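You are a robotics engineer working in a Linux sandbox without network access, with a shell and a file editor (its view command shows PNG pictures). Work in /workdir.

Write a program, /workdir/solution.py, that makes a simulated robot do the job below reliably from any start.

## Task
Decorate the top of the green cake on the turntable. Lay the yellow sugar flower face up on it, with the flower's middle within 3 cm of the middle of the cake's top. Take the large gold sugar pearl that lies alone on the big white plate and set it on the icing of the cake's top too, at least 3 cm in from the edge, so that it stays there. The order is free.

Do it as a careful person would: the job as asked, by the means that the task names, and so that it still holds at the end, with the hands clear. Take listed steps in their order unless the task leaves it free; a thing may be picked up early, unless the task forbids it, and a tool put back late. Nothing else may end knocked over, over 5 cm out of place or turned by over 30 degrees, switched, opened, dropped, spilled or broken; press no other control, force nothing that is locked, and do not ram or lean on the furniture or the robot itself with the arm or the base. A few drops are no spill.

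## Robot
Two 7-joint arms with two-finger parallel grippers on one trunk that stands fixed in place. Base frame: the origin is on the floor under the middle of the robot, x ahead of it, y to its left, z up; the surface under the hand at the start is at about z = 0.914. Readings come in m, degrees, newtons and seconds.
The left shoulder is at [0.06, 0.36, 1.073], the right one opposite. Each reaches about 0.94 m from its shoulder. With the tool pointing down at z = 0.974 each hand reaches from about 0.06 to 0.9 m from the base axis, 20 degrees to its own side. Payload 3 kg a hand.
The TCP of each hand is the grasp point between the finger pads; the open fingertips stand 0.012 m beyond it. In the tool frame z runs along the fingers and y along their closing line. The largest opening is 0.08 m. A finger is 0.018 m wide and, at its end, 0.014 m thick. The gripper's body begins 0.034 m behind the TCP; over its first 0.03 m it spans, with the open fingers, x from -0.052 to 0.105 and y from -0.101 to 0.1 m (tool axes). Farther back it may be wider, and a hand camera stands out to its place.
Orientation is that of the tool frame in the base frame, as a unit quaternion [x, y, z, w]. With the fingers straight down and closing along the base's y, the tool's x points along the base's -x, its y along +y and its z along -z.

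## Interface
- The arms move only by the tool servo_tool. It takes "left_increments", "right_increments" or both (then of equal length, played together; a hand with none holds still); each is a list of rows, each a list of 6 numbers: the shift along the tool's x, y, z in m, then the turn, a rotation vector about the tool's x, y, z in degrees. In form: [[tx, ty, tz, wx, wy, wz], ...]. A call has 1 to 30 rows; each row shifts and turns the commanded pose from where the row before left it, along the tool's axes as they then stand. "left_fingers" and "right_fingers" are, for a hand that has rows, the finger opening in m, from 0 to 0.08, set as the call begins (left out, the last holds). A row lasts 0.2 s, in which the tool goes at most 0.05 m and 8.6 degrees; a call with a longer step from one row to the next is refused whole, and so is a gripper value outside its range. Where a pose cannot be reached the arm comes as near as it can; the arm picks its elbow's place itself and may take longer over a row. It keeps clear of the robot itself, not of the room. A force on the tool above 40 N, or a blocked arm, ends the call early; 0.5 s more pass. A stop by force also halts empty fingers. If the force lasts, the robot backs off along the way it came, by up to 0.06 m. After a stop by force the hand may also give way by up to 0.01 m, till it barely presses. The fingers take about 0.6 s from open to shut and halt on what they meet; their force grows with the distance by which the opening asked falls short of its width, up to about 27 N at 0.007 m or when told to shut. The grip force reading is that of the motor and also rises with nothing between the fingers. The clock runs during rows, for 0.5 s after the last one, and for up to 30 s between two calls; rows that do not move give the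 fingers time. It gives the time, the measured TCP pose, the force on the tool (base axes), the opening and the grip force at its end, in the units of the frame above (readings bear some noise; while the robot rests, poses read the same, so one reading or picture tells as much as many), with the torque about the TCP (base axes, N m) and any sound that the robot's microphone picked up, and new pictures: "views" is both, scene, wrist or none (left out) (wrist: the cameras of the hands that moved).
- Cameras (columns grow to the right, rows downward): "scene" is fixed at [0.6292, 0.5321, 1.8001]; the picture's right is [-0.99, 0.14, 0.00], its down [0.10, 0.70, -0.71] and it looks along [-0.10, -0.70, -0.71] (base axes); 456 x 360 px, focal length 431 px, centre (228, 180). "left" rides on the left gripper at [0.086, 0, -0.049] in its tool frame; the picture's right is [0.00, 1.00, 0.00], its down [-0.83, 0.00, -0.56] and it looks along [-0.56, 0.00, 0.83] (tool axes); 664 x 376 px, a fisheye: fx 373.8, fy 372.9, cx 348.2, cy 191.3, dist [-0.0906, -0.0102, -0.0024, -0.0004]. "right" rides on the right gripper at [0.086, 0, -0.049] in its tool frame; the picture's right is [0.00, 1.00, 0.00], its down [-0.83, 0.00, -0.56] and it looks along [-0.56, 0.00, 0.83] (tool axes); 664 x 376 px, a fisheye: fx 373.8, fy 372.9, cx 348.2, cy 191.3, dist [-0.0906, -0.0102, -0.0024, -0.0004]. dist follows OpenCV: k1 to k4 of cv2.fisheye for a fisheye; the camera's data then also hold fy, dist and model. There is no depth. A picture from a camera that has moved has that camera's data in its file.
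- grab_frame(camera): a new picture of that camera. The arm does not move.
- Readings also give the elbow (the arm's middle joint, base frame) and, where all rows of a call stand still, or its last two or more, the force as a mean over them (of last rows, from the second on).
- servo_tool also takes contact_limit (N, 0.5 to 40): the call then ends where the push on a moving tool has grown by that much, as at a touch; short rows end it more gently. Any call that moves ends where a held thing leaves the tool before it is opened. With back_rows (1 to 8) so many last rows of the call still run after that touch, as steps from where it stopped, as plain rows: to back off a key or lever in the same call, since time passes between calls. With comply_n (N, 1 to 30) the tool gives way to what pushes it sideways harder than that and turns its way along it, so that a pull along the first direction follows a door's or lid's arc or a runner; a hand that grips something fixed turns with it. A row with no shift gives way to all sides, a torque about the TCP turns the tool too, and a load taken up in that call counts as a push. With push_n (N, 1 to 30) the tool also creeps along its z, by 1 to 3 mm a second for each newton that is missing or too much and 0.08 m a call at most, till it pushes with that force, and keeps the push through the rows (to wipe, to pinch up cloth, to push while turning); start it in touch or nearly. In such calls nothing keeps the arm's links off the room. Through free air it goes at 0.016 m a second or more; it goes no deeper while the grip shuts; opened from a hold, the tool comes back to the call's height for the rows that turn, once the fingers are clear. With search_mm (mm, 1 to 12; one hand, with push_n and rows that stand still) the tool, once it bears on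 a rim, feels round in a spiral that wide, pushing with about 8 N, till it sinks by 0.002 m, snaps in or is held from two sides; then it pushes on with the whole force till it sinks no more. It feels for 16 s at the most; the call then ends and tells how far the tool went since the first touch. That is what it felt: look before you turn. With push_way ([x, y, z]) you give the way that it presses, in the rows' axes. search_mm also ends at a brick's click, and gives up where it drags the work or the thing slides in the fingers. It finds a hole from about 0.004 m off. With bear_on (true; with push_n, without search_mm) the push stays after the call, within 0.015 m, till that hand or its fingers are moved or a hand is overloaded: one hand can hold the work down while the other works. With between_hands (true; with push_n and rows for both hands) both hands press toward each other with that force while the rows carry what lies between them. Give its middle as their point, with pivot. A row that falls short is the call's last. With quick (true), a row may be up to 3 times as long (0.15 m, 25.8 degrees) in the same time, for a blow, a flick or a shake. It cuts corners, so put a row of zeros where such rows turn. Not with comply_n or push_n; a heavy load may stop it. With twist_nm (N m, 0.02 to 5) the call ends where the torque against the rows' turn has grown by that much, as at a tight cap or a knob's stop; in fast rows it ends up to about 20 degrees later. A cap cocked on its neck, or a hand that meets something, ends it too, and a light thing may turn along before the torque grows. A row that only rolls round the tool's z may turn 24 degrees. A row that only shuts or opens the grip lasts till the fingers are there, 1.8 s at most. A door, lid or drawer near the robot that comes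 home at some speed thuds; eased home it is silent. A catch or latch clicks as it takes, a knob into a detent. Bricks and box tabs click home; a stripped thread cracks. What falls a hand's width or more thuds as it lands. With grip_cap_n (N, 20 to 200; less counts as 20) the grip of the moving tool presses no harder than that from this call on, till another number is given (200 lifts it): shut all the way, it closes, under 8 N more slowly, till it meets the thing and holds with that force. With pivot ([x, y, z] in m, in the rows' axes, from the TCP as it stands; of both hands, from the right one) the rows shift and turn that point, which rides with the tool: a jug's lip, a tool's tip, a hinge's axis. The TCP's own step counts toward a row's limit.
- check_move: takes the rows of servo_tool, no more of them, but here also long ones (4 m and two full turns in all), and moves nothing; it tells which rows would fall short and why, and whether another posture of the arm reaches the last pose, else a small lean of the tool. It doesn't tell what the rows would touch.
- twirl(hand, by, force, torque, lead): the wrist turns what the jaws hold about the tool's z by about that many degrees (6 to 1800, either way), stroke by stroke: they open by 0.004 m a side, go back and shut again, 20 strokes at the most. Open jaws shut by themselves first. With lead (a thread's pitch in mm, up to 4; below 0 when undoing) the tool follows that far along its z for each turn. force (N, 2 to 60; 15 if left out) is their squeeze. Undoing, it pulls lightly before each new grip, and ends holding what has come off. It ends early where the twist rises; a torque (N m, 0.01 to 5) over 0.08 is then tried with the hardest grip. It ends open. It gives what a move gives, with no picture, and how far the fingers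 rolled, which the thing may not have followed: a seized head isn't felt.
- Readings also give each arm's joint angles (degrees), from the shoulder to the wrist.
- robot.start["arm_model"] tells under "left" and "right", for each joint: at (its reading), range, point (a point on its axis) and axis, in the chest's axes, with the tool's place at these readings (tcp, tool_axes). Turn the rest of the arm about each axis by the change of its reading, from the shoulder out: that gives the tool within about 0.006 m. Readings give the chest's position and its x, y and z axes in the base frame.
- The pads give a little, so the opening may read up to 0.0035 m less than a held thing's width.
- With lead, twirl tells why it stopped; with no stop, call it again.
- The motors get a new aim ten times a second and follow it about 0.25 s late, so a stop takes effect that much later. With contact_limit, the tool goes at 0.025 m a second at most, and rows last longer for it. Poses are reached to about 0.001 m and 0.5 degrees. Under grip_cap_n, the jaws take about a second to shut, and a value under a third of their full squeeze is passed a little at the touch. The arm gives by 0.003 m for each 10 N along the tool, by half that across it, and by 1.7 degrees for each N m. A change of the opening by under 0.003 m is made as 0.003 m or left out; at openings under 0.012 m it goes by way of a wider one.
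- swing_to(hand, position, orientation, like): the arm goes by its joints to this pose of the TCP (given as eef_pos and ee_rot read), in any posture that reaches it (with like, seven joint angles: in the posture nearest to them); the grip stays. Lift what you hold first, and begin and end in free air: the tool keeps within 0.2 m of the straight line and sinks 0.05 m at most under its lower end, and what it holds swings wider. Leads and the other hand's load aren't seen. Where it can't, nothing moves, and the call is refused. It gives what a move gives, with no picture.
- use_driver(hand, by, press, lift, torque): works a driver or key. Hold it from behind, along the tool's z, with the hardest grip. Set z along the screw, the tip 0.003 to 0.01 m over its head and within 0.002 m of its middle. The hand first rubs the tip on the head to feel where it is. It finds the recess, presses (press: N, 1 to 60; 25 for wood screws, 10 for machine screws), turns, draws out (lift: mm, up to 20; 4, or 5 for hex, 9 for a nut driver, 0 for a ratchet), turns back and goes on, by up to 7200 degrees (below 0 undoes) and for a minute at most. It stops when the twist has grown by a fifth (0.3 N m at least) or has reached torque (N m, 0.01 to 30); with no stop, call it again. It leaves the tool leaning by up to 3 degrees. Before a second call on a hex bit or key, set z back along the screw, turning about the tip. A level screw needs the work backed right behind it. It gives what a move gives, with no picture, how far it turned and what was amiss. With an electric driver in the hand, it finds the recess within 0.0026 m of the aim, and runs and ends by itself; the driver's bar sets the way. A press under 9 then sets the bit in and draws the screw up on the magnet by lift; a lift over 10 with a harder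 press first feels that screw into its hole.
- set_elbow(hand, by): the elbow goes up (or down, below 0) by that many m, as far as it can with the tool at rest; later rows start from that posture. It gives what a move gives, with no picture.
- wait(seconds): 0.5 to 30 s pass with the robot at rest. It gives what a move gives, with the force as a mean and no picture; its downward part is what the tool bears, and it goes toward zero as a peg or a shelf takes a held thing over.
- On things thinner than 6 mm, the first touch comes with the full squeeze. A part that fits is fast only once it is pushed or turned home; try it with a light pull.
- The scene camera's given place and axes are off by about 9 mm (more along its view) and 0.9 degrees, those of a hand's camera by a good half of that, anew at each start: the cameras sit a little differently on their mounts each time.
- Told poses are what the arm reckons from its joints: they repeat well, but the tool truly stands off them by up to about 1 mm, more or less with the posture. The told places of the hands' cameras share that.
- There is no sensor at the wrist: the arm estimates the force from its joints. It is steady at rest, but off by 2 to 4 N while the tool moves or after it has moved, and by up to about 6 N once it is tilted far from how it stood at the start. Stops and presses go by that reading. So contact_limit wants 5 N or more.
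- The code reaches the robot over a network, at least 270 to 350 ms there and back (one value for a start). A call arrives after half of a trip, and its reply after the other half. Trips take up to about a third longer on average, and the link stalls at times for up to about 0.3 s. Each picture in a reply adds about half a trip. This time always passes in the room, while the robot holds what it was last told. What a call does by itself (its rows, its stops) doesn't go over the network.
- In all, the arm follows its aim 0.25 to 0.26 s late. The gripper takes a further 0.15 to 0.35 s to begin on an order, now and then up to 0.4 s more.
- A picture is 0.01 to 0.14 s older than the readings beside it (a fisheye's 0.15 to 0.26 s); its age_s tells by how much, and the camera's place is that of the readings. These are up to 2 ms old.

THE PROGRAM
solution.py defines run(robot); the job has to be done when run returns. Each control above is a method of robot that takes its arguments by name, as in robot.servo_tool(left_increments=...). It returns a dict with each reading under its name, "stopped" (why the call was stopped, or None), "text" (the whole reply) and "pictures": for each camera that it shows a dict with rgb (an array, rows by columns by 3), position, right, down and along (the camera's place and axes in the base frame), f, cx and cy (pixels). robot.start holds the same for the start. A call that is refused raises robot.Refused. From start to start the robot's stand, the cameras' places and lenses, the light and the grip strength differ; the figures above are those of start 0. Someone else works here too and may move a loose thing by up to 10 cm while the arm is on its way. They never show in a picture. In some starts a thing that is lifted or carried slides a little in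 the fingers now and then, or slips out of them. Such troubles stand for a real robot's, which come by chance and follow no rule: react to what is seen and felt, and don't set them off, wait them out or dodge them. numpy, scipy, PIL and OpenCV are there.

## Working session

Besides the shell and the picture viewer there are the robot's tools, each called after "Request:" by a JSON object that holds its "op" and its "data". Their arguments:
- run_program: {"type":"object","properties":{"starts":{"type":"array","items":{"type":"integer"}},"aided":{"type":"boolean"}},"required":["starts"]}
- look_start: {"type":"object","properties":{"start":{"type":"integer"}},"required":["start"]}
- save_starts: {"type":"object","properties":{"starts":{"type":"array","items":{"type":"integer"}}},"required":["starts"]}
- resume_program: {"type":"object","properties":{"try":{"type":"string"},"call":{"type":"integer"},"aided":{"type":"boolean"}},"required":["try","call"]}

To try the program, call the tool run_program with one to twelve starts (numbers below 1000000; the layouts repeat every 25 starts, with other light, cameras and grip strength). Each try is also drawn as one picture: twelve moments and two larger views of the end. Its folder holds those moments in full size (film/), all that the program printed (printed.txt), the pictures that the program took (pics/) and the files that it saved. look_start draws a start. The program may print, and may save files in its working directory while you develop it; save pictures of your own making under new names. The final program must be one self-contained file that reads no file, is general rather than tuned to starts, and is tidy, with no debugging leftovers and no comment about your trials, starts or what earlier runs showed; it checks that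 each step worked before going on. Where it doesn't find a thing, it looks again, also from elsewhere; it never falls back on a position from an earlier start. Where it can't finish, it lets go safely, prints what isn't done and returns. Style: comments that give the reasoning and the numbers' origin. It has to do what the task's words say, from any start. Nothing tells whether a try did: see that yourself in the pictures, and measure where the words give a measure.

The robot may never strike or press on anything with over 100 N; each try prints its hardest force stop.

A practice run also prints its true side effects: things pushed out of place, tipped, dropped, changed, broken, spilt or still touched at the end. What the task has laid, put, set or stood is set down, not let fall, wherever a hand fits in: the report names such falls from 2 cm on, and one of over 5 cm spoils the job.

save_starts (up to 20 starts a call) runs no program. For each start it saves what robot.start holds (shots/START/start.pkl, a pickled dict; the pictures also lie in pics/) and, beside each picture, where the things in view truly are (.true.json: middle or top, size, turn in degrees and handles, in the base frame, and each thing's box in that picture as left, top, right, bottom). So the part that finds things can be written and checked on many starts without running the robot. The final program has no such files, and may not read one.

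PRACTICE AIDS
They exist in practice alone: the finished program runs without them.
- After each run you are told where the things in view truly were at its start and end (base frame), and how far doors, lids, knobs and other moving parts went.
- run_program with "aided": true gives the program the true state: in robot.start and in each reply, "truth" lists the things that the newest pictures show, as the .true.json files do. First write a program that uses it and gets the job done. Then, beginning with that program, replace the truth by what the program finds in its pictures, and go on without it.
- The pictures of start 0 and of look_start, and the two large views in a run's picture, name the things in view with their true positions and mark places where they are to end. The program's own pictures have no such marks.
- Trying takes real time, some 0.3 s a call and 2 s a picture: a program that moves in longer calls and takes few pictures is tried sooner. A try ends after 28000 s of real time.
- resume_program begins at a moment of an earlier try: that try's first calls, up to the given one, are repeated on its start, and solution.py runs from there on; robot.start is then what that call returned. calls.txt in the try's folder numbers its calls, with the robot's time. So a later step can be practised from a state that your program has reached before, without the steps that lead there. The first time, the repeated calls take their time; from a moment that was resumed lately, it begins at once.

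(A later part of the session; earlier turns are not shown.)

```bash
cd /workdir && cat dev/p4_job.py && cat dev/p9_log.py
```

```text
# ---------------------------------------------------------------- the job

def grasp_pose(spot, axes):
    """The fingertips' lowest edge on the surface, the pads beside a thing that lies at `spot`.

    That is the deepest hold there is on such low things. It is centred a few mm in from that edge.
    """
    low_side = -np.sign(axes[2, 0])
    edge = axes @ [low_side * FINGER_HALF_WIDTH, 0.0, FINGERTIP]
    hold = edge - axes @ [low_side * 0.006, 0.0, 0.004]
    return spot - [hold[0], hold[1], edge[2]], axes


def opening_for(thing):
    """Room for a thing that lies up to 0.01 off."""
    return 2 * thing.radius + 0.02


class Decorator:
    def __init__(self, robot):
        self.robot = robot
        self.left, self.right = Arm(robot, "left"), Arm(robot, "right")
        self.whites = {name: white_of(p) for name, p in robot.start["pictures"].items()}
        self.seat_errors = {name: np.zeros(6) for name in self.whites}
        self.cake = None
        self.posts = {}           # what the hands have to clear: name -> (top, radius)
        self.last_seen = {}       # decoration -> where it was last seen, or lost
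        self.free_spot = None     # where the flower first lay on the counter
        self.failed_grasps = []   # (spot, yaw)

    # Getting about

    def room(self, position, axes):
        return clearance(self.cake, self.posts.values(), position, axes)

    def go(self, arm, position, axes, opening=None):
        """Travel to a pose: straight if that is clear, else by way of the room before the cake."""
        def drawn_back(pose):
            x, y, z = pose[0]
            return np.array([min(x, self.cake.top[0] - 0.27), y, max(z, COUNTER_Z + 0.09)]), pose[1]

        start, end = (arm.position, arm.axes), (position, axes)
        wanted = min(0.025, self.room(*start) - 0.003, self.room(*end) - 0.003)
        for stops in ([], [drawn_back(start)], [drawn_back(end)],
                      [drawn_back(start), drawn_back(end)]):
            route = [start, *stops, end]
            if all(self.room(*between(a, b, share)) > wanted
                   for a, b in zip(route, route[1:]) for share in np.linspace(0, 1, 25)):
                for pose in route[1:]:
                    arm.move(*pose, speed=0.15 if arm.load else 0.22, opening=opening)
                return
        raise NoRoom("there is no clear way past the cake")

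    def back_off(self, arm, distance):
        """Draw the hand back along its fingers, as far as that keeps it off everything."""
        wanted = min(0.015, self.room(arm.position, arm.axes) - 0.002)
        for share in (1.0, 0.6, 0.3):
            position = arm.position - share * distance * arm.axes[:, 2]
            if self.room(position, arm.axes) > wanted:
                arm.move(position, speed=max(distance, 0.04))
                return

    def stand_aside(self, arm):
        """High up before its own shoulder, where the other arm does not pass."""
        outward = 1 if arm is self.left else -1
        pose = np.array([0.33, 0.47 * outward, 1.36]), attitude(-20 * outward, 0)
        if norm(pose[0] - arm.position) > 0.02:
            self.go(arm, *pose)

    def look(self, camera="right"):
        picture = self.robot.grab_frame(camera=camera)["pictures"][camera]
        return View(picture, self.whites[camera], self.seat_errors[camera])

    def look_at(self, target, distance, yaw, lean, right=0.0, down=0.0):
        """A picture from this viewpoint, or from the nearest to it that has room for the hand."""
        for farther in (0.0, 0.04, 0.08, 0.15):
            for turn, tip in ((0, 0), (0, 12), (-25, 0), (-25, 12), (-45, 12), (25, 12), (-25, 25)):
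                pose = viewpoint(target, distance + farther, yaw + turn, lean + tip, right, down)
                if self.room(*pose) > 0.025 and self.right.reaches(*pose):
                    self.go(self.right, *pose)
                    return self.look()
        raise NoRoom("there is no room for a look")

    def view_cake(self):
        """The whole top, from as steeply as the cupboard lets the hand."""
        return self.look_at(self.cake.top, 0.27, 0, 22)

    # Finding things

    def locate_cake(self):
        """A first idea of the cake, good to 0.03, from where the cameras see most green."""
        views = [View(p, self.whites[name]) for name, p in self.robot.start["pictures"].items()]
        for yaw in (0, 35, -35, None):
            seen = [(view.origin, unit(view.rays(outline).mean(axis=0))) for view in views
                    if (outline := view.cake_outline()) is not None]
            if len(seen) > 1:
                middle, miss = meeting_point(*zip(*seen))
                if miss < 0.06:
                    top = middle + 0.09 * UP   # what shows is mostly its side
                    self.cake = Cake(top, 0.1, top)
                    return
            if yaw is not None:
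                self.right.move(self.right.position, attitude(yaw, 30))
                views = [self.look(name) for name in self.whites]
        raise Setback("the cake is not to be seen")

    def measure_cake(self):
        """One view from the level of its top gives the height, one from above the distance."""
        views = [self.look_at(self.cake.top, 0.29, 0, 48, 0, 5), self.view_cake()]
        cake = fit_cake(views)
        if cake is None:
            views.append(self.look_at(self.cake.top, 0.36, 20, 35))
            cake = fit_cake(views)
        if cake is None or not 0.06 < cake.radius < 0.15:
            raise Setback("the cake's outline is not clear")
        self.cake = cake
        note("cake", self.cake)

    def wide_views(self, thing):
        """Ever more views in which to search: where it last was, the counter, the cake's top."""
        last = self.last_seen.get(thing)
        x, y, _ = self.cake.top
        if last is not None and self.cake.carries(last):
            yield self.view_cake()
        # A view from 0.4 takes in about 0.7 by 0.35 of the counter.
        middles = [(x - 0.27, y + 0.15, 0), (x - 0.27, y - 0.2, 0), (x - 0.27, y + 0.35, 0),
                   (x - 0.02, y + 0.25, 15), (x - 0.02, y - 0.25, 15), (x - 0.08, y, 30)]
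        if last is not None and last[0] < x - 0.15:
            middles.insert(0, (*last[:2], 0))
        for *middle, lean in middles:
            try:
                view = self.look_at(np.array([*middle, COUNTER_Z]), 0.4, 0, lean, 0, -5)
            except NoRoom:
                continue
            if (bowl := find_bowl(view)) is not None:
                self.posts["bowl"] = np.r_[bowl[:2], COUNTER_Z + PAINT_BOWL[1]], PAINT_BOWL[0]
            if self.free_spot is None and (flowers := spot(view, FLOWER, self.cake)):
                self.free_spot = np.r_[flowers[0][:2], COUNTER_Z]
            yield view
        yield self.view_cake()
        yield self.look("left")
        yield self.look("scene")

    def sight(self, view, thing, expected, within):
        """The decoration's outline, if the picture shows it that near to the expected place."""
        for place in spot(view, thing, self.cake):
            if norm((place - expected)[:2]) < within + 0.015:
                if abs(place[2] - expected[2]) < 0.02:
                    place = view.on_level(unit(place - view.origin), expected[2])
                sighting = measure(view, thing, place)
                if sighting:
                    self.last_seen[thing] = sighting.place
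                    return sighting
        return None

    def inspect(self, thing, place):
        """A close sighting at or near a place, or None; it may have been moved by 0.1 since."""
        for _ in range(3):
            on_cake = self.cake.carries(place)
            try:
                view = self.view_cake() if on_cake else self.look_at(place, 0.2, bearing(place), 0)
            except NoRoom:
                return None
            sighting = self.sight(view, thing, place, 0.12)
            if sighting is None or on_cake or norm(sighting.place - place) < 0.04:
                return sighting
            place = sighting.place
        return None

    def find(self, thing):
        """A close sighting of the decoration; one that is hemmed in is one of a dishful."""
        tried = []
        for view in self.wide_views(thing):
            for place in spot(view, thing, self.cake)[:2]:
                if any(norm(place - other) < 0.015 for other in tried) \
                        or neighbours(view, place, thing.radius).mean() > 0.8:
                    continue
                tried.append(place)
                sighting = self.inspect(thing, place)
                if sighting:
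                    return sighting
        raise Setback(f"the {thing.name} is not to be seen")

    def calibrate(self):
        """Find how the camera sits on the hand; a ball's middle is the same from all sides."""
        sightings = [self.find(PEARL)]
        place = sightings[0].place
        for distance, turn, lean, right, down in ((0.15, 45, 18, -25, 0), (0.14, 0, -10, 0, -15),
                                                  (0.15, -55, 18, 25, 0), (0.22, -20, 28, 0, -15)):
            view = self.look_at(place, distance, bearing(place) + turn, lean, right, down)
            sightings.append(self.sight(view, PEARL, place, 0.03))
            if sightings[-1] is None:
                raise Setback("the pearl is no longer where it was")
        seat_error, self.last_seen[PEARL], miss = fit_seat(sightings)
        note("seat", seat_error[:3] * 1000, np.degrees(seat_error[3:]), self.last_seen[PEARL], miss)
        if miss > 0.001:
            raise Setback("the views of the pearl do not agree")
        self.seat_errors["right"] = seat_error

    # Picking and placing

    def grasp_options(self, thing, sighting):
        """Attitudes for a pick, with costs: the less usual or the more in the way, the higher."""
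        on_cake = self.cake.carries(sighting.place)
        usual_yaw = 0.0 if on_cake else bearing(sighting.place) - 10
        usual_lean = thing.place_lean if on_cake else thing.pick_lean
        turns = 18.0 * np.arange(-5, 6)
        if thing is FLOWER:   # one petal against one pad and two against the other cannot twist
            turns = (sighting.petal_yaw - 90 - usual_yaw + 18) % 36 - 18 + 36 * np.arange(-3, 4)
        blocked = neighbours(sighting.view, sighting.place, thing.radius)
        for turn in turns:
            yaw = usual_yaw + turn
            under_fingers = (round(yaw / 10) + np.array([8, 9, 10, 26, 27, 28])) % 36
            cost = abs(turn) / 30 + blocked[under_fingers].sum()
            for tip in (0, -6, -12, 6, 15, 25):
                yield cost + abs(tip) / 5, attitude(yaw, usual_lean + tip)
            # Far in under the cupboard the hand has to lean more than the camera under it allows.
            if on_cake and abs(yaw) < 40:
                for lean in (ROLLED_LEAN, 38, 43):
                    yield cost + lean / 20, attitude(yaw, lean, rolled=True)

    def best_grasp(self, thing, sighting):
        """The cheapest pose for a pick that has room for the hand on its way in."""
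        spot = sighting.place - thing.seen_height * UP
        roomy = []
        for cost, axes in self.grasp_options(thing, sighting):
            position, _ = grasp_pose(spot, axes)
            room = min(self.room(position - back * axes[:, 2], axes) for back in (0, 0.02, 0.04))
            failures = sum(norm(position - other) < 0.02 and norm(turn_between(axes, tried)) < 0.2
                           for other, tried in self.failed_grasps)
            if room > 0.004:
                roomy.append((cost + max(0.015 - room, 0) / 0.0015 + 3 * failures, position, axes))
        for _, position, axes in sorted(roomy, key=lambda option: option[0])[:8]:
            if self.right.reaches(position, axes):
                return position, axes
        raise NoRoom(f"the hand cannot get at the {thing.name}")

    def pick(self, thing, far):
        """Take up the decoration that a close view showed. Returns whether it lay face up."""
        arm, on_cake = self.right, self.cake.carries(far.place)
        position, axes = self.best_grasp(thing, far)
        self.go(arm, position - 0.04 * axes[:, 2], axes, opening_for(thing))

        # A second line of sight gives its height, and shows whether it has been moved.
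        view, near, place = self.look(), far, far.place
        if unit(place - view.origin)[2] < -0.3:   # else it is seen edge on
            near = self.sight(view, thing, far.place, 0.012)
            if near is None:
                raise Setback(f"the {thing.name} is no longer where it was")
            place, miss = meeting_point([far.view.origin, view.origin], [far.ray, near.ray])
            note(thing.name, "far", far.place, round(far.radius, 4), "near", near.place, round(near.radius, 4), "tri", place, round(miss, 4), Rotation.from_matrix(axes).as_euler("ZYZ", degrees=True).round())
            if on_cake:   # its height is known there, and both lines may run much the same way
                place = near.place
            elif miss > 0.002 or not -0.008 < place[2] - far.place[2] < 0.025:
                raise Setback(f"the views of the {thing.name} do not agree")
        upright = thing is PEARL or face_up(near)
        spot = place - (thing.seen_height if upright else FACE_DOWN_HEIGHT) * UP

        position, _ = grasp_pose(spot, axes)
        self.failed_grasps.append((position, axes))
        arm.touch_down(position, axes, soft=on_cake)
        spot[2] += arm.position[2] - position[2]
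        middle = spot + thing.height / 2 * UP
        squeeze = shows_gold(self.look(), middle, thing) and arm.pinch(thing)
        if not squeeze:
            raise Setback(f"the fingers missed the {thing.name}")
        self.failed_grasps.pop()
        arm.load = Load(thing, arm.axes.T @ (middle - arm.position), arm.axes.T @ UP, squeeze,
                        (spot, axes))
        self.back_off(arm, 0.06)
        return upright

    def holds(self, arm, view):
        """Whether the picture from a hand's own camera shows its load between the fingers."""
        return shows_gold(view, arm.position + arm.axes @ arm.load.middle, arm.load.thing)

    def lay_down(self, arm, spot, axes):
        """Lower the load from just over a spot until it bears, let go and draw the hand away."""
        thing, on_cake = arm.load.thing, self.cake.carries(spot)
        arm.touch_down(arm.load.resting_position(spot, axes), axes, soft=on_cake)
        arm.let_go(2 * thing.radius + 0.012)
        self.last_seen[thing] = spot + thing.seen_height * UP
        self.back_off(arm, 0.025 if on_cake else 0.06)

    def put_back(self, arm):
        spot, axes = arm.load.refuge
        position = arm.load.resting_position(spot, axes)
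        self.go(arm, position + 0.03 * UP, axes)
        self.lay_down(arm, spot, axes)

    def turn_over(self):
        """Hand the face-down flower to the left hand, which lays it down face up.

        The hands meet tip to tip before the chest, 0.2 over the counter so that their bodies
        clear it, with their closing lines crossed so that the fingers pass each other.
        """
        giver, taker, load = self.right, self.left, self.right.load
        meeting = np.array([self.cake.top[0] - 0.36, 0.0, COUNTER_Z + 0.2])
        quarter = Rotation.from_euler("x", 90, degrees=True).as_matrix()   # down to the left
        lean = np.degrees(np.arctan2(-load.up[0], -load.up[2]))
        giving, taking = quarter @ attitude(0, lean), quarter.T @ attitude(-90, 0)
        # The taking fingers end 1 mm past the flower's back.
        middle = (FINGERTIP - FLOWER.height / 2 - 0.001) * UP
        position = meeting - taking @ middle
        laying = attitude(bearing(self.free_spot, "left"), 0)

        self.go(giver, meeting - 0.08 * heading(90), attitude(0, FLOWER.pick_lean))
        self.go(giver, meeting - giving @ load.middle, giving)
        self.go(taker, position - 0.14 * taking[:, 2], taking, opening_for(FLOWER))
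        taker.move(position - 0.03 * taking[:, 2], taking, speed=0.1)
        self.look("left"); self.look("right")
        if not self.holds(giver, self.look()) or taker.approach(position, taking) > 0.002:
            raise Setback("the hands did not meet over the flower")
        self.look("left"); self.look("right")
        squeeze = taker.pinch(FLOWER)
        if not squeeze:
            raise Setback("the left hand missed the flower")
        taker.load = Load(FLOWER, middle, -UP, squeeze, (self.free_spot, laying))
        giver.let_go(opening_for(FLOWER))
        self.back_off(giver, 0.1)
        self.stand_aside(giver)
        self.go(taker, meeting, laying)
        self.put_back(taker)
        self.go(taker, meeting, taker.axes)
        self.stand_aside(taker)

    def goal(self, thing):
        """The spot on the icing for a decoration.

        Each is put toward the front, by about half of what the task allows for the flower and
        0.05 in from the edge for the pearl, as the wrist gains room under the cupboard by that.
        """
        if thing is FLOWER:
            return self.cake.top - 0.013 * heading(0)
        spots = [self.cake.top + (self.cake.radius - 0.05) * heading(yaw)
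                 for yaw in (205, 155, 235, 125)]
        flower = self.last_seen.get(FLOWER, np.zeros(3))
        return max(spots, key=lambda spot: min(norm(spot - flower), 0.036))   # room for fingers

    def carry_to_cake(self):
        """Rise on the spot, so that a fall ends near where it lay; then cross to the cake."""
        arm, thing = self.right, self.right.load.thing
        rolled = arm.axes[2, 0] > 0
        axes = attitude(0, ROLLED_LEAN if rolled else thing.place_lean, rolled)
        height = max(arm.position[2], self.cake.top[2] + 0.02)
        self.go(arm, np.array([*arm.position[:2], height]), arm.axes)
        for _ in range(3):
            self.go(arm, self.cake.top + [-0.2, 0, 0.04], axes)
            view = self.look()
            if not self.holds(arm, view):
                raise Setback(f"the {thing.name} is not between the fingers")
            # With the fingers in the picture this fit is good to 0.007 only: it tells of a move.
            cake = fit_cake([view], self.cake)
            note("recheck", cake)
            if cake is None or self.cake.off_middle(cake.top) < 0.015:
                break
            self.cake = cake
        spot = self.goal(thing)
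        position = arm.load.resting_position(spot, axes) + 0.018 * UP
        if self.room(position, axes) < 0.005:
            raise NoRoom("the hand does not fit in over the cake")
        arm.move(position, axes, speed=0.08)
        self.lay_down(arm, spot, axes)

    def in_place(self, thing, sighting):
        """Whether a sighting meets the task, with 0.006 to spare for the camera's error."""
        if sighting is None or not self.cake.carries(sighting.place):
            return False
        off = self.cake.off_middle(sighting.place)
        note("in_place", thing.name, sighting.place, round(off, 4), round(sighting.radius, 4))
        if thing is FLOWER:
            return off < 0.03 - 0.006 and face_up(sighting)
        return off < self.cake.radius - 0.03 - 0.006

    def on_cake(self, view, thing):
        return self.sight(view, thing, self.cake.top + thing.seen_height * UP, self.cake.radius)

    def bring(self, thing):
        self.posts.pop(thing.name, None)
        for other, place in self.last_seen.items():
            if other is not thing and self.cake.carries(place):
                self.posts[other.name] = place + other.height / 2 * UP, other.radius
        sighting = self.find(thing)
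        if self.in_place(thing, sighting):
            return
        if not self.pick(thing, sighting):
            self.turn_over()
            raise Setback("the flower lay face down and has been turned over")
        self.carry_to_cake()
        if not self.in_place(thing, self.on_cake(self.view_cake(), thing)):
            raise Setback(f"the {thing.name} does not lie as it should")

    # Keeping at it

    def free_hands(self):
        """Empty both hands without dropping anything, and get the left one out of the way."""
        for arm in (self.left, self.right):
            if arm.load and not self.holds(arm, self.look(arm.side)):
                self.last_seen[arm.load.thing], arm.load = arm.position, None
                self.robot.wait(seconds=3)   # for it to come to rest
        busy = [arm for arm in (self.left, self.right) if arm.load]
        for arm in (self.left, self.right):
            if not arm.load and (arm is self.right or arm.position[1] < 0.4):
                arm.let_go(max(arm.read("width"), 0.04))
                self.back_off(arm, 0.05)
                if busy or arm is self.left:
                    self.stand_aside(arm)
        for arm in busy:
            self.back_off(arm, 0.04)   # it may be pressing on something
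            self.put_back(arm)
        self.stand_aside(self.left)

    def persist(self, step, *arguments, attempts=4):
        """Repeat a step until it works. Returns whether it did."""
        for attempt in range(attempts + 1):
            try:
                if attempt and self.cake:
                    self.free_hands()
                if attempt < attempts:
                    step(*arguments)
                    return True
            except (Setback, self.robot.Refused) as setback:
                print(f"Setback: {setback}.")
        return False

    def decorate(self):
        """Returns the decorations that are not in their places at the end."""
        order = [PEARL, FLOWER]   # the flower's place is the narrower, so nothing should follow it
        undone = list(order)
        if not (self.persist(self.locate_cake, attempts=1)
                and self.persist(self.stand_aside, self.left)
                and self.persist(self.calibrate) and self.persist(self.measure_cake)):
            return undone

        def check():
            self.robot.wait(seconds=2)   # a pearl that rolls will have moved by then
            view = self.view_cake()
            undone[:] = [t for t in order if not self.in_place(t, self.on_cake(view, t))]

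        for attempts in (6, 4, 2):       # later rounds mend what has been disturbed meanwhile
            for thing in undone:
                self.persist(self.bring, thing, attempts=attempts)
            self.persist(check)
            if not undone:
                break
        self.persist(self.stand_aside, self.right)
        return undone


def run(robot):
    undone = Decorator(robot).decorate()
    for thing in undone:
        print(f"Not done: the {thing.name} is not in its place on the cake.")
    if not undone:
        print("Done: the flower and the pearl lie on the cake.")


# ---- development logging only
import pickle, builtins
np.set_printoptions(precision=4, suppress=True)
_run = run
TRUE = {}
_file = open('log.txt', 'w')
def note(*a): builtins.print(*a, file=_file, flush=True)
def print(*a): note(*a); builtins.print(*a)
class _Spy:
    def __init__(s, robot):
        s._r = robot; s.start = robot.start; s.Refused = robot.Refused; s.log = []; s.last = robot.start; s.seen = {}; s.n = 0
        s._truth(robot.start)
    def _truth(s, r):
        for t in r.get('truth') or []:
            if t['name'] in ('yellow sugar flower', 'large gold pearl', 'cake top'):
                v = (t.get('centre', t.get('top')), t['yaw'], t.get('tilt'))
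                if s.seen.get(t['name']) != v: note('   TRUTH', t['name'], v)
                s.seen[t['name']] = v; TRUE[t['name']] = t
    def __getattr__(s, name):
        f = getattr(s._r, name)
        def call(**kw):
            r = f(**kw); s.n += 1
            if name == 'grab_frame':
                c = kw['camera']
                s.log.append((f'call {s.n}', c, r['pictures'][c], {k: v for k, v in s.last.items() if k not in ('pictures', 'arm_model')}, r.get('truth')))
                note('   pic', len(s.log) - 1, c); s._truth(r)
            elif name == 'check_move':
                if 'short' in r['text']: note('   CHECK', r['text'][:200])
            elif 'right_eef_pos' in r:
                s.last = r
                h = 'left' if 'left_increments' in kw or kw.get('hand') == 'left' else 'right'
                extra = [l[:70] for l in r['text'].split('\n') if not l.startswith(('left', 'right', 'chest', 'clock'))]
                note(f"   .{s.n} {h[0]} t={r['clock']} {r[h+'_eef_pos']} F={r[h+'_ft_force']} w={r[h+'_width']} g={r[h+'_grasp_force']}", kw.get(h+'_fingers', ''), extra or '', np.round(r[h+'_joint angles']).astype(int) if len(kw.get(h+'_increments', [])) > 4 else '')
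            return r
        return call
def run(robot):
    spy = _Spy(robot)
    try: _run(spy)
    finally: pickle.dump(spy.log, open('log.pkl', 'wb'))
```

```bash
cd /workdir && ls dev runs /tmp/*.py; cat /tmp/drop.py; cat /tmp/truthface.py; cat /tmp/nopearl.py; cat dev/story.py; cat dev/mont.py
```

```text
/tmp/drop.py
/tmp/exp.py
/tmp/exp2.py
/tmp/m.py
/tmp/nopearl.py
/tmp/prog_old.py
/tmp/truthface.py

dev:
base.py
bowl.py
build.sh
cakemap.py
cmpmeasure.py
crop.py
face.py
falsepos.py
inhand.py
mont.py
p1_head.py
p2_see.py
p3_move.py
p4_job.py
p9_log.py
prog.py
see.py
showpinch.py
spots.py
story.py
sumlog.py
widths.py

runs:
003_start0
004_start0
005_start2
006_start2
007_start1
007_start3
007_start5
007_start7
008_start10
008_start11
008_start12
008_start13
008_start14
008_start15
008_start16
008_start17
008_start4
008_start6
008_start8
008_start9
009_start17
010_start17
011_start1
011_start10
011_start11
011_start13
011_start17
011_start4
011_start6
011_start9
012_start1
012_start10
012_start11
012_start13
012_start17
012_start4
013_start1
013_start11
013_start13
013_start17
013_start4
014_start0
014_start1
014_start12
014_start17
014_start18
014_start19
014_start2
014_start6
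015_start18
016_start20
016_start3
017_start1
017_start3
018_start3
019_start1
019_start12
019_start17
019_start25
019_start26
019_start27
019_start28
019_start29
019_start30
019_start31
019_start32
019_start6
020_start2
020_start20
020_start23
021_start0
021_start10
021_start3
021_start4
021_start5
021_start7
021_start8
021_start9
022_start11
022_start15

DROPS=3; WHO=FLOWER
_st=dict(n=0,stage=None,k=0)
_rng=np.random.default_rng()
_cc=Decorator.carry_to_cake
def _carry(self):
    _st['k']=0; _st['stage']=None
    if self.right.load.thing is WHO and _st['n']<DROPS: _st['stage']=_rng.choice([1,1,2,2,3]); _st['n']+=1
    try: _cc(self)
    finally: _st['stage']=None
Decorator.carry_to_cake=_carry
_mv=Arm.move
def _move(self,position,axes=None,speed=0.22,opening=None):
    _st['k']+=1
    if _st['stage']==_st['k']:
        _st['stage']=None; axes=self.axes if axes is None else axes
        u=_rng.uniform(0.1,0.8); p,a=between((self.position,self.axes),(position,axes),u)
        note('DROP',_st['k'],p)
        _mv(self,p,a,speed); g=self.load.thing.grip
        try: _mv(self,position,axes,speed,g+0.004)
        finally: self._play([STILL],g)
        return
    _mv(self,position,axes,speed,opening)
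Arm.move=_move

def face_up(s):
    return TRUE['yellow sugar flower']['tilt']<90
_pk=Decorator.pick
def _pick(self,thing,far):
    if not self.cake.carries(far.place) and _st['n']:
        try: self.look_at(far.place,0.125,bearing(far.place),-15)
        except NoRoom: pass
    return _pk(self,thing,far)
Decorator.pick=_pick

_br=Decorator.bring
def _bring(self,thing):
    if thing is FLOWER:
        _br(self,thing); raise SystemExit
Decorator.bring=_bring
_r3=run
def run(robot):
    try: _r3(robot)
    except SystemExit: pass
def print(*a): note(*a)
import sys,glob,re
for r in sorted(glob.glob(f'runs/{sys.argv[1]}_*/log.txt')):
    L=open(r).read().split('\n'); out=[]; seen=False
    for l in L:
        m=re.search(r'TRUTH (yel|lar).*?\(\[(.*?)\], (.*?), (.*?)\)',l)
        if m and seen and eval(m[2])[2]<1.207 and not(1.09<eval(m[2])[2]<1.15): out.append(f"{m[1][0]}({m[2].replace(' ','').replace('0.','.')}t{m[4]})")
        if l.startswith('cake'): seen=True
        if l.startswith('DROP'): out.append('DROP'+l[5])
        if l.startswith('pinch'): out.append('P%.0f:%.1f'%(1000*float(l.split()[2]),sum(eval(l[l.index('['):]))/4))
        if l.startswith('Setback'): out.append('<'+l[9:52].replace('the ','')+'>')
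        if l.startswith('in_place'): out.append('@'+l.split(']')[1].split()[0])
        if 'stopped in' in l and not l.startswith('Setback'): out.append('!'+l[l.index('hand):')+6:][:22])
        if l.startswith(('Done','Not done')): out.append(l[:20])
    o=[]
    for x in out:
        if not o or o[-1]!=x: o.append(x)
    print(r[9:-8],*o)
import sys,pickle,cv2,numpy as np
L=pickle.load(open(sys.argv[1]+'/log.pkl','rb'))
idx=[int(a) for a in sys.argv[2:]] or range(len(L))
ims=[]
for k in idx:
    tag,c,p=L[k][:3]
    im=np.zeros((376,664,3),np.uint8);r=p['rgb'][::-1,::-1,::-1] if c!='scene' else p['rgb'][...,::-1];im[:r.shape[0],:r.shape[1]]=r;cv2.putText(im,f'{k} {tag} {c}',(5,15),0,0.5,(0,0,255));ims.append(im)
while len(ims)%3: ims.append(ims[0]*0)
cv2.imwrite('/tmp/a.png',np.vstack([np.hstack(ims[i:i+3]) for i in range(0,len(ims),3)]))
```

```bash
cd /workdir && tail -n 70 solution.py; python3 dev/story.py 022 | head -80
```

```text
def run(robot):
    undone = Decorator(robot).decorate()
    for thing in undone:
        print(f"Not done: the {thing.name} is not in its place on the cake.")
    if not undone:
        print("Done: the flower and the pearl lie on the cake.")


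# ---- development logging only
import pickle, builtins
np.set_printoptions(precision=4, suppress=True)
_run = run
TRUE = {}
_file = open('log.txt', 'w')
def note(*a): builtins.print(*a, file=_file, flush=True)
def print(*a): note(*a); builtins.print(*a)
class _Spy:
    def __init__(s, robot):
        s._r = robot; s.start = robot.start; s.Refused = robot.Refused; s.log = []; s.last = robot.start; s.seen = {}; s.n = 0
        s._truth(robot.start)
    def _truth(s, r):
        for t in r.get('truth') or []:
            if t['name'] in ('yellow sugar flower', 'large gold pearl', 'cake top'):
                v = (t.get('centre', t.get('top')), t['yaw'], t.get('tilt'))
                if s.seen.get(t['name']) != v: note('   TRUTH', t['name'], v)
                s.seen[t['name']] = v; TRUE[t['name']] = t
    def __getattr__(s, name):
        f = getattr(s._r, name)
        def call(**kw):
            r = f(**kw); s.n += 1
            if name == 'grab_frame':
                c = kw['camera']
                s.log.append((f'call {s.n}', c, r['pictures'][c], {k: v for k, v in s.last.items() if k not in ('pictures', 'arm_model')}, r.get('truth')))
                note('   pic', len(s.log) - 1, c); s._truth(r)
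            elif name == 'check_move':
                if 'short' in r['text']: note('   CHECK', r['text'][:200])
            elif 'right_eef_pos' in r:
                s.last = r
                h = 'left' if 'left_increments' in kw or kw.get('hand') == 'left' else 'right'
                extra = [l[:70] for l in r['text'].split('\n') if not l.startswith(('left', 'right', 'chest', 'clock'))]
                note(f"   .{s.n} {h[0]} t={r['clock']} {r[h+'_eef_pos']} F={r[h+'_ft_force']} w={r[h+'_width']} g={r[h+'_grasp_force']}", kw.get(h+'_fingers', ''), extra or '', np.round(r[h+'_joint angles']).astype(int) if len(kw.get(h+'_increments', [])) > 4 else '')
            return r
        return call
def run(robot):
    spy = _Spy(robot)
    try: _run(spy)
    finally: pickle.dump(spy.log, open('log.pkl', 'wb'))

def _dec(self):
    self.locate_cake(); self.stand_aside(self.left); self.calibrate(); self.measure_cake()
    arm=self.right
    for off,lean in ((18,20),(9,20),(0,20),(18,3),(0,3)):
        far=self.find(FLOWER); spot=far.place-0.006*UP
        yaw=(far.petal_yaw-90-20+18)%36-18+20+off
        pos,axes=grasp_pose(spot,attitude(yaw,lean))
        self.go(arm,pos-0.04*axes[:,2],axes,0.052); self.look()
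        y0=TRUE['yellow sugar flower']['yaw']
        arm.touch_down(pos,axes,False); out=[]
        for o in (0.0324,0.0314,0.0304,0.0294):
            arm._play([STILL],o+0.004); arm._play([STILL],o); g=[]
            for _ in range(4): arm._play([STILL]); g.append(arm.read('grasp_force'))
            out.append((round(arm.read('width')*1000,1),round(float(np.mean(g)),2)))
            if np.mean(g)>0.6: break
        self.look()
        print(round((yaw+90-y0)%36),lean,round(arm.position[2]-pos[2],4),out,TRUE['yellow sugar flower']['yaw']-y0)
        arm.let_go(0.05); self.back_off(arm,0.06)
    return []
Decorator.decorate=_dec
start11 y(.491,-.151,.918t1) y(.491,-.151,.918t0) y(.492,-.152,.918t1) y(.492,-.153,.918t0) y(.493,-.154,.918t1) y(.493,-.153,.918t0) y(.494,-.155,.918t1) y(.494,-.155,.918t0) y(.495,-.156,.918t0) Done: the flower and
start15 y(.491,-.101,.918t1) y(.491,-.101,.918t0) y(.492,-.102,.918t0) y(.492,-.103,.918t1) Done: the flower and
```

```bash
cd /workdir && grep -n "\.17[0-9] \|\.16[5-9] " runs/021_start9/log.txt | cut -c1-200; sed -n '/\.171 /,$p' runs/021_start9/log.txt | grep -v "^   \." | cut -c1-220 | head -70; cat dev/face.py; cat runs/022_start11/printed.txt; cat runs/022_start15/printed.txt
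```

```text
171:   .165 r t=212.6 [0.709, -0.1476, 1.3327] F=[4.5, 1.3, 0.0] w=0.0396 g=0.1   
173:   .168 r t=216.1 [0.4562, 0.0036, 1.2133] F=[2.9, 0.4, 0.5] w=0.0396 g=0.0   [ 30  -4  12 103   0  82  42]
175:   .171 r t=219.3 [0.561, -0.1569, 1.0357] F=[2.8, 2.2, 1.0] w=0.0396 g=0.1   [ 20   1   2 123   0  56   0]
177:   .174 r t=222.1 [0.5909, -0.1532, 0.9764] F=[3.3, 1.8, -0.2] w=0.0396 g=0.1   [ 22   7   0 128  -7  37  31]
179:   .177 r t=224.3 [0.5712, -0.1535, 0.966] F=[3.1, 1.4, 0.3] w=0.0516 g=0.0 0.052000000000000005  
182:   .179 r t=227.6 [0.5869, -0.1505, 0.9323] F=[2.1, 0.3, 0.8] w=0.0516 g=0.1   [ 22  10  -2 136 -22  17  39]
   pic 33 right
   pic 34 right
   pic 35 right
flower far [ 0.5845 -0.1526  0.92  ] 0.0143 near [ 0.5794 -0.1512  0.92  ] 0.0138 tri [ 0.588  -0.1512  0.9144] 0.0003 [  2. 160.   0.]
touch 1.7 [0.9, 0.8, 0.2, -0.4, -0.3, 1.7, 1.5, 2.9]
   pic 36 right
pinch flower 0.0314 [0.2, 0.2, 0.0, 0.5]
pinch flower 0.030399999999999996 [0.5, 0.8, 1.0, 0.9]
   pic 37 left
   TRUTH yellow sugar flower ([0.59, -0.149, 0.918], -54.0, 180)
   pic 38 right
   pic 39 right
Setback: the hands did not meet over the flower.
   pic 40 right
   pic 41 right
   pic 42 right
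   pic 43 right
   pic 44 right
flower far [ 0.5853 -0.1509  0.92  ] 0.0144 near [ 0.5806 -0.1493  0.92  ] 0.0139 tri [ 0.5886 -0.1495  0.9148] 0.0003 [ -0. 160.   0.]
touch 1.4 [1.0, 1.0, 1.4, 1.2, 0.2, -0.6, 1.4, 2.2, 3.8]
   pic 45 right
   TRUTH yellow sugar flower ([0.59, -0.149, 0.918], -53.0, 180)
pinch flower 0.0314 [0.6, 0.8, 0.0, 0.5]
   pic 46 left
   TRUTH yellow sugar flower ([0.591, -0.149, 0.918], -49.0, 180)
   pic 47 right
   pic 48 right
Setback: the hands did not meet over the flower.
   pic 49 right
   pic 50 right
   pic 51 right
   pic 52 right
   pic 53 right
   pic 54 right
flower far [ 0.5865 -0.1511  0.92  ] 0.0144 near [ 0.5811 -0.1505  0.92  ] 0.0139 tri [ 0.59   -0.1498  0.9143] 0.0001 [  5. 160.  -0.]
touch 2.5 [0.2, 0.3, 0.9, 1.3, 1.6, 3.0]
   pic 55 right
pinch flower 0.0314 [0.1, 0.0, 0.0, 0.1]
pinch flower 0.030399999999999996 [0.1, 0.1, 0.0, 0.0]
pinch flower 0.029399999999999996 [0.3, 0.5, 0.2, 0.2]
pinch flower 0.028399999999999998 [0.1, 0.2, 0.2, 0.7]
Setback: the fingers missed the flower.
   pic 56 right
   TRUTH yellow sugar flower ([0.593, -0.149, 0.918], -47.0, 180)
   pic 57 right
   pic 58 right
   pic 59 right
flower far [ 0.5885 -0.1512  0.92  ] 0.0144 near [ 0.5859 -0.1549  0.92  ] 0.0141 tri [ 0.5914 -0.1501  0.9154] 0.0001 [ 42. 160.   0.]
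touch 2.5 [-0.1, -1.6, -0.5, 1.6]
   pic 60 right
pinch flower 0.0314 [0.0, 0.1, 0.1, 0.0]
pinch flower 0.030399999999999996 [0.1, 0.0, 0.0, 0.0]
pinch flower 0.029399999999999996 [0.1, 0.0, 0.0, 0.0]
pinch flower 0.028399999999999998 [0.0, 0.1, 0.0, 0.1]
Setback: the fingers missed the flower.
   pic 61 right
   TRUTH yellow sugar flower ([0.593, -0.148, 0.918], -48.0, 180)
   pic 62 right
   pic 63 right
   pic 64 right
flower far [ 0.5887 -0.1489  0.92  ] 0.0144 near [ 0.5854 -0.1444  0.92  ] 0.0141 tri [ 0.5915 -0.1478  0.9155] 0.0001 [-30. 160.   0.]
touch 0.7 [0.6, 0.8, 1.1, 1.2, 2.0, 2.1, 2.1, 3.7]
   pic 65 right
pinch flower 0.0314 [0.4, 0.1, 0.5, 0.0]
pinch flower 0.030399999999999996 [0.4, 0.2, 0.4, 0.5]
   pic 66 left
   TRUTH yellow sugar flower ([0.593, -0.148, 0.918], -49.0, 180)
   pic 67 right
   pic 68 right
Setback: the hands did not meet over the flower.
import sys,pickle,glob,numpy as np,cv2
sys.path.insert(0,'dev'); import importlib; P=importlib.import_module('prog')
tiles=[]
for r in sorted(sum((glob.glob(f'runs/{a}_*/log.pkl') for a in sys.argv[1:]),[])):
    L=pickle.load(open(r,'rb')); n=r.split('start')[1].split('/')[0]
    white=P.white_of(pickle.load(open(f'shots/{n}/start.pkl','rb'))['pictures']['right']) if int(n)<25 else P.white_of(L[2][2])
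    out=[]
    for tag,c,p,d,t in L:
        if c!='right' or not t: continue
        fl=[x for x in t if x['name']=='yellow sugar flower']
        if not fl: continue
        fl=fl[0]; cen=np.array(fl['centre'])+[0,0,0.002]
        v=P.View(p,white); dist=np.linalg.norm(cen-v.origin); ray=P.unit(cen-v.origin)
        if not(0.12<dist<0.3) or ray[2]>-0.4 or not v.inside(v.pixels(cen),50): continue
        s=P.measure(v,P.FLOWER,cen)
        if s is None or np.linalg.norm(s.place-cen)>0.015: continue
        _,g=P.polar_grid(s.place,P.heading(0),P.heading(90),np.linspace(0.0005,0.003,6),24)
        li=np.log(v.sample(v.light,g)+12); wa=v.sample(v.warmth,g)
        out.append(f"{'D' if fl['tilt']>90 else 'u'}{dist:.2f}/{-ray[2]:.2f}:{np.std(li):.3f},{np.ptp(li):.2f}")
        x,y=v.pixels(s.place).astype(int); h=int(0.022/dist*374)
        im=p['rgb'][max(y-h,0):y+h,x-h:x+h][::-1,::-1,::-1]; im=np.clip(im*(210/np.percentile(im,90)),0,255).astype(np.uint8)
        im=cv2.resize(im,(110,110),interpolation=cv2.INTER_CUBIC); cv2.putText(im,f'{np.std(li):.3f}',(2,12),0,0.4,(0,0,255)); tiles.append(im)
    print(n,*out)
while len(tiles)%14: tiles.append(tiles[0]*0)
cv2.imwrite('/tmp/a.png',np.vstack([np.hstack(tiles[i:i+14]) for i in range(0,len(tiles),14)]))
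18 20 0.0004 [(32.0, 0.1), (31.0, 0.08), (30.4, 1.7)] 0.0
8 20 0.0004 [(32.2, 0.03), (31.4, 0.25), (30.8, 1.7)] -2.0
36 20 0.0004 [(32.8, 0.08), (30.0, 5.05)] 1.0
17 3 0.0003 [(32.0, 0.08), (31.0, 0.05), (30.2, 0.75)] -1.0
0 3 0.0002 [(32.2, 0.1), (31.4, 1.12)] 0.0
Done: the flower and the pearl lie on the cake.
18 20 0.0013 [(31.9, 0.12), (31.2, 0.05), (30.0, 0.73)] 0.0
9 20 0.0 [(32.7, 0.28), (31.5, 0.62)] 0.0
36 20 0.0001 [(32.7, 0.05), (31.9, 0.9)] 0.0
18 3 0.0003 [(32.7, 0.05), (31.9, 0.07), (30.8, 0.08), (28.9, 5.87)] -1.0
0 3 0.0002 [(32.7, 0.03), (31.9, 0.7)] 1.0
Done: the flower and the pearl lie on the cake.
```

```bash
cd /workdir && python3 dev/face.py 021
```

```text
0 u0.20/0.83:0.096,0.51 u0.20/0.82:0.133,0.66 u0.13/0.48:0.122,0.59 u0.20/0.83:0.119,0.53 u0.12/0.94:0.238,1.06 u0.13/0.49:0.130,0.63 u0.20/0.51:0.196,0.73 u0.28/0.85:0.158,0.71 u0.20/0.50:0.255,0.95 u0.28/0.85:0.152,0.65 u0.20/0.50:0.284,1.03 u0.28/0.85:0.163,0.63 u0.20/0.50:0.235,0.91 u0.28/0.86:0.213,0.87 u0.20/0.51:0.227,0.91 u0.27/0.85:0.180,0.69 u0.20/0.51:0.259,0.98 u0.28/0.85:0.162,0.69 u0.20/0.51:0.260,1.07 u0.28/0.85:0.156,0.68 u0.20/0.51:0.240,0.92 u0.28/0.85:0.131,0.55 u0.20/0.51:0.240,0.91 u0.28/0.85:0.238,0.91
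10 u0.27/0.55:0.073,0.26 u0.20/0.83:0.089,0.36 u0.20/0.83:0.114,0.56 u0.13/0.49:0.133,0.58 u0.20/0.82:0.115,0.47 u0.12/0.86:0.169,0.82 u0.13/0.49:0.145,0.56 u0.20/0.82:0.095,0.43 u0.12/0.95:0.185,0.89 u0.13/0.50:0.159,0.58 u0.20/0.83:0.101,0.38 u0.12/0.95:0.157,0.74 u0.13/0.49:0.170,0.88 u0.20/0.82:0.118,0.56 u0.12/0.94:0.183,0.87 u0.13/0.49:0.145,0.61 u0.20/0.82:0.088,0.42 u0.12/0.95:0.184,0.92 u0.13/0.50:0.119,0.51 u0.20/0.83:0.093,0.40 u0.13/0.85:0.189,0.87 u0.13/0.48:0.149,0.74 u0.26/0.56:0.140,0.48
3 u0.27/0.56:0.051,0.21 u0.20/0.82:0.064,0.32 u0.13/0.48:0.127,0.57 u0.20/0.82:0.067,0.30 u0.13/0.70:0.102,0.42 u0.13/0.49:0.149,0.67 u0.20/0.82:0.096,0.46 u0.13/0.85:0.152,0.64 u0.13/0.48:0.145,0.65 u0.20/0.81:0.107,0.41 u0.13/0.84:0.096,0.40 u0.13/0.48:0.129,0.63 u0.26/0.55:0.206,0.70
4 u0.20/0.83:0.104,0.51 u0.13/0.50:0.163,0.72 u0.20/0.83:0.147,0.57 u0.12/0.87:0.167,0.80 u0.12/0.49:0.156,0.59 u0.20/0.84:0.100,0.39 u0.12/0.73:0.138,0.75 u0.12/0.50:0.151,0.71 u0.20/0.73:0.118,0.45 u0.20/0.73:0.141,0.56 u0.20/0.73:0.128,0.49 u0.26/0.57:0.216,0.76
5 u0.20/0.82:0.094,0.43 u0.13/0.49:0.110,0.44 u0.19/0.68:0.112,0.53 u0.19/0.67:0.079,0.45
7 u0.20/0.82:0.145,0.64 u0.13/0.48:0.175,0.60 D0.24/0.68:0.112,0.43 D0.28/0.84:0.024,0.11 D0.24/0.68:0.061,0.23 D0.28/0.84:0.022,0.13 D0.24/0.68:0.103,0.37 D0.28/0.84:0.046,0.19 D0.24/0.67:0.114,0.43 D0.28/0.84:0.020,0.13 D0.24/0.68:0.067,0.25 D0.28/0.84:0.038,0.17 D0.24/0.68:0.101,0.37 D0.28/0.85:0.014,0.08 D0.24/0.68:0.085,0.31 D0.28/0.84:0.011,0.07 D0.24/0.68:0.108,0.40 D0.28/0.84:0.024,0.12 D0.24/0.68:0.081,0.33 D0.28/0.84:0.034,0.19 D0.24/0.68:0.122,0.42 D0.28/0.84:0.035,0.14 D0.24/0.67:0.067,0.25 D0.28/0.84:0.027,0.16
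8 u0.20/0.84:0.067,0.28 u0.12/0.50:0.117,0.50 u0.20/0.84:0.105,0.50 u0.20/0.86:0.191,0.67 u0.12/0.50:0.109,0.57 u0.20/0.84:0.152,0.65 u0.20/0.86:0.127,0.60 u0.13/0.50:0.172,0.76 u0.20/0.83:0.141,0.52 u0.16/0.73:0.090,0.45 u0.12/0.50:0.122,0.49 u0.25/0.57:0.154,0.56
9 u0.20/0.82:0.096,0.48 u0.14/0.45:0.120,0.64 u0.20/0.82:0.093,0.37 u0.20/0.82:0.121,0.56 u0.13/0.93:0.246,1.16 u0.13/0.47:0.154,0.62 u0.20/0.82:0.114,0.40 u0.13/0.84:0.226,1.07 u0.13/0.47:0.155,0.76 D0.20/0.81:0.056,0.28 D0.20/0.81:0.070,0.37 D0.20/0.80:0.035,0.19 D0.20/0.81:0.072,0.36 D0.20/0.81:0.070,0.30 D0.20/0.81:0.066,0.31
```

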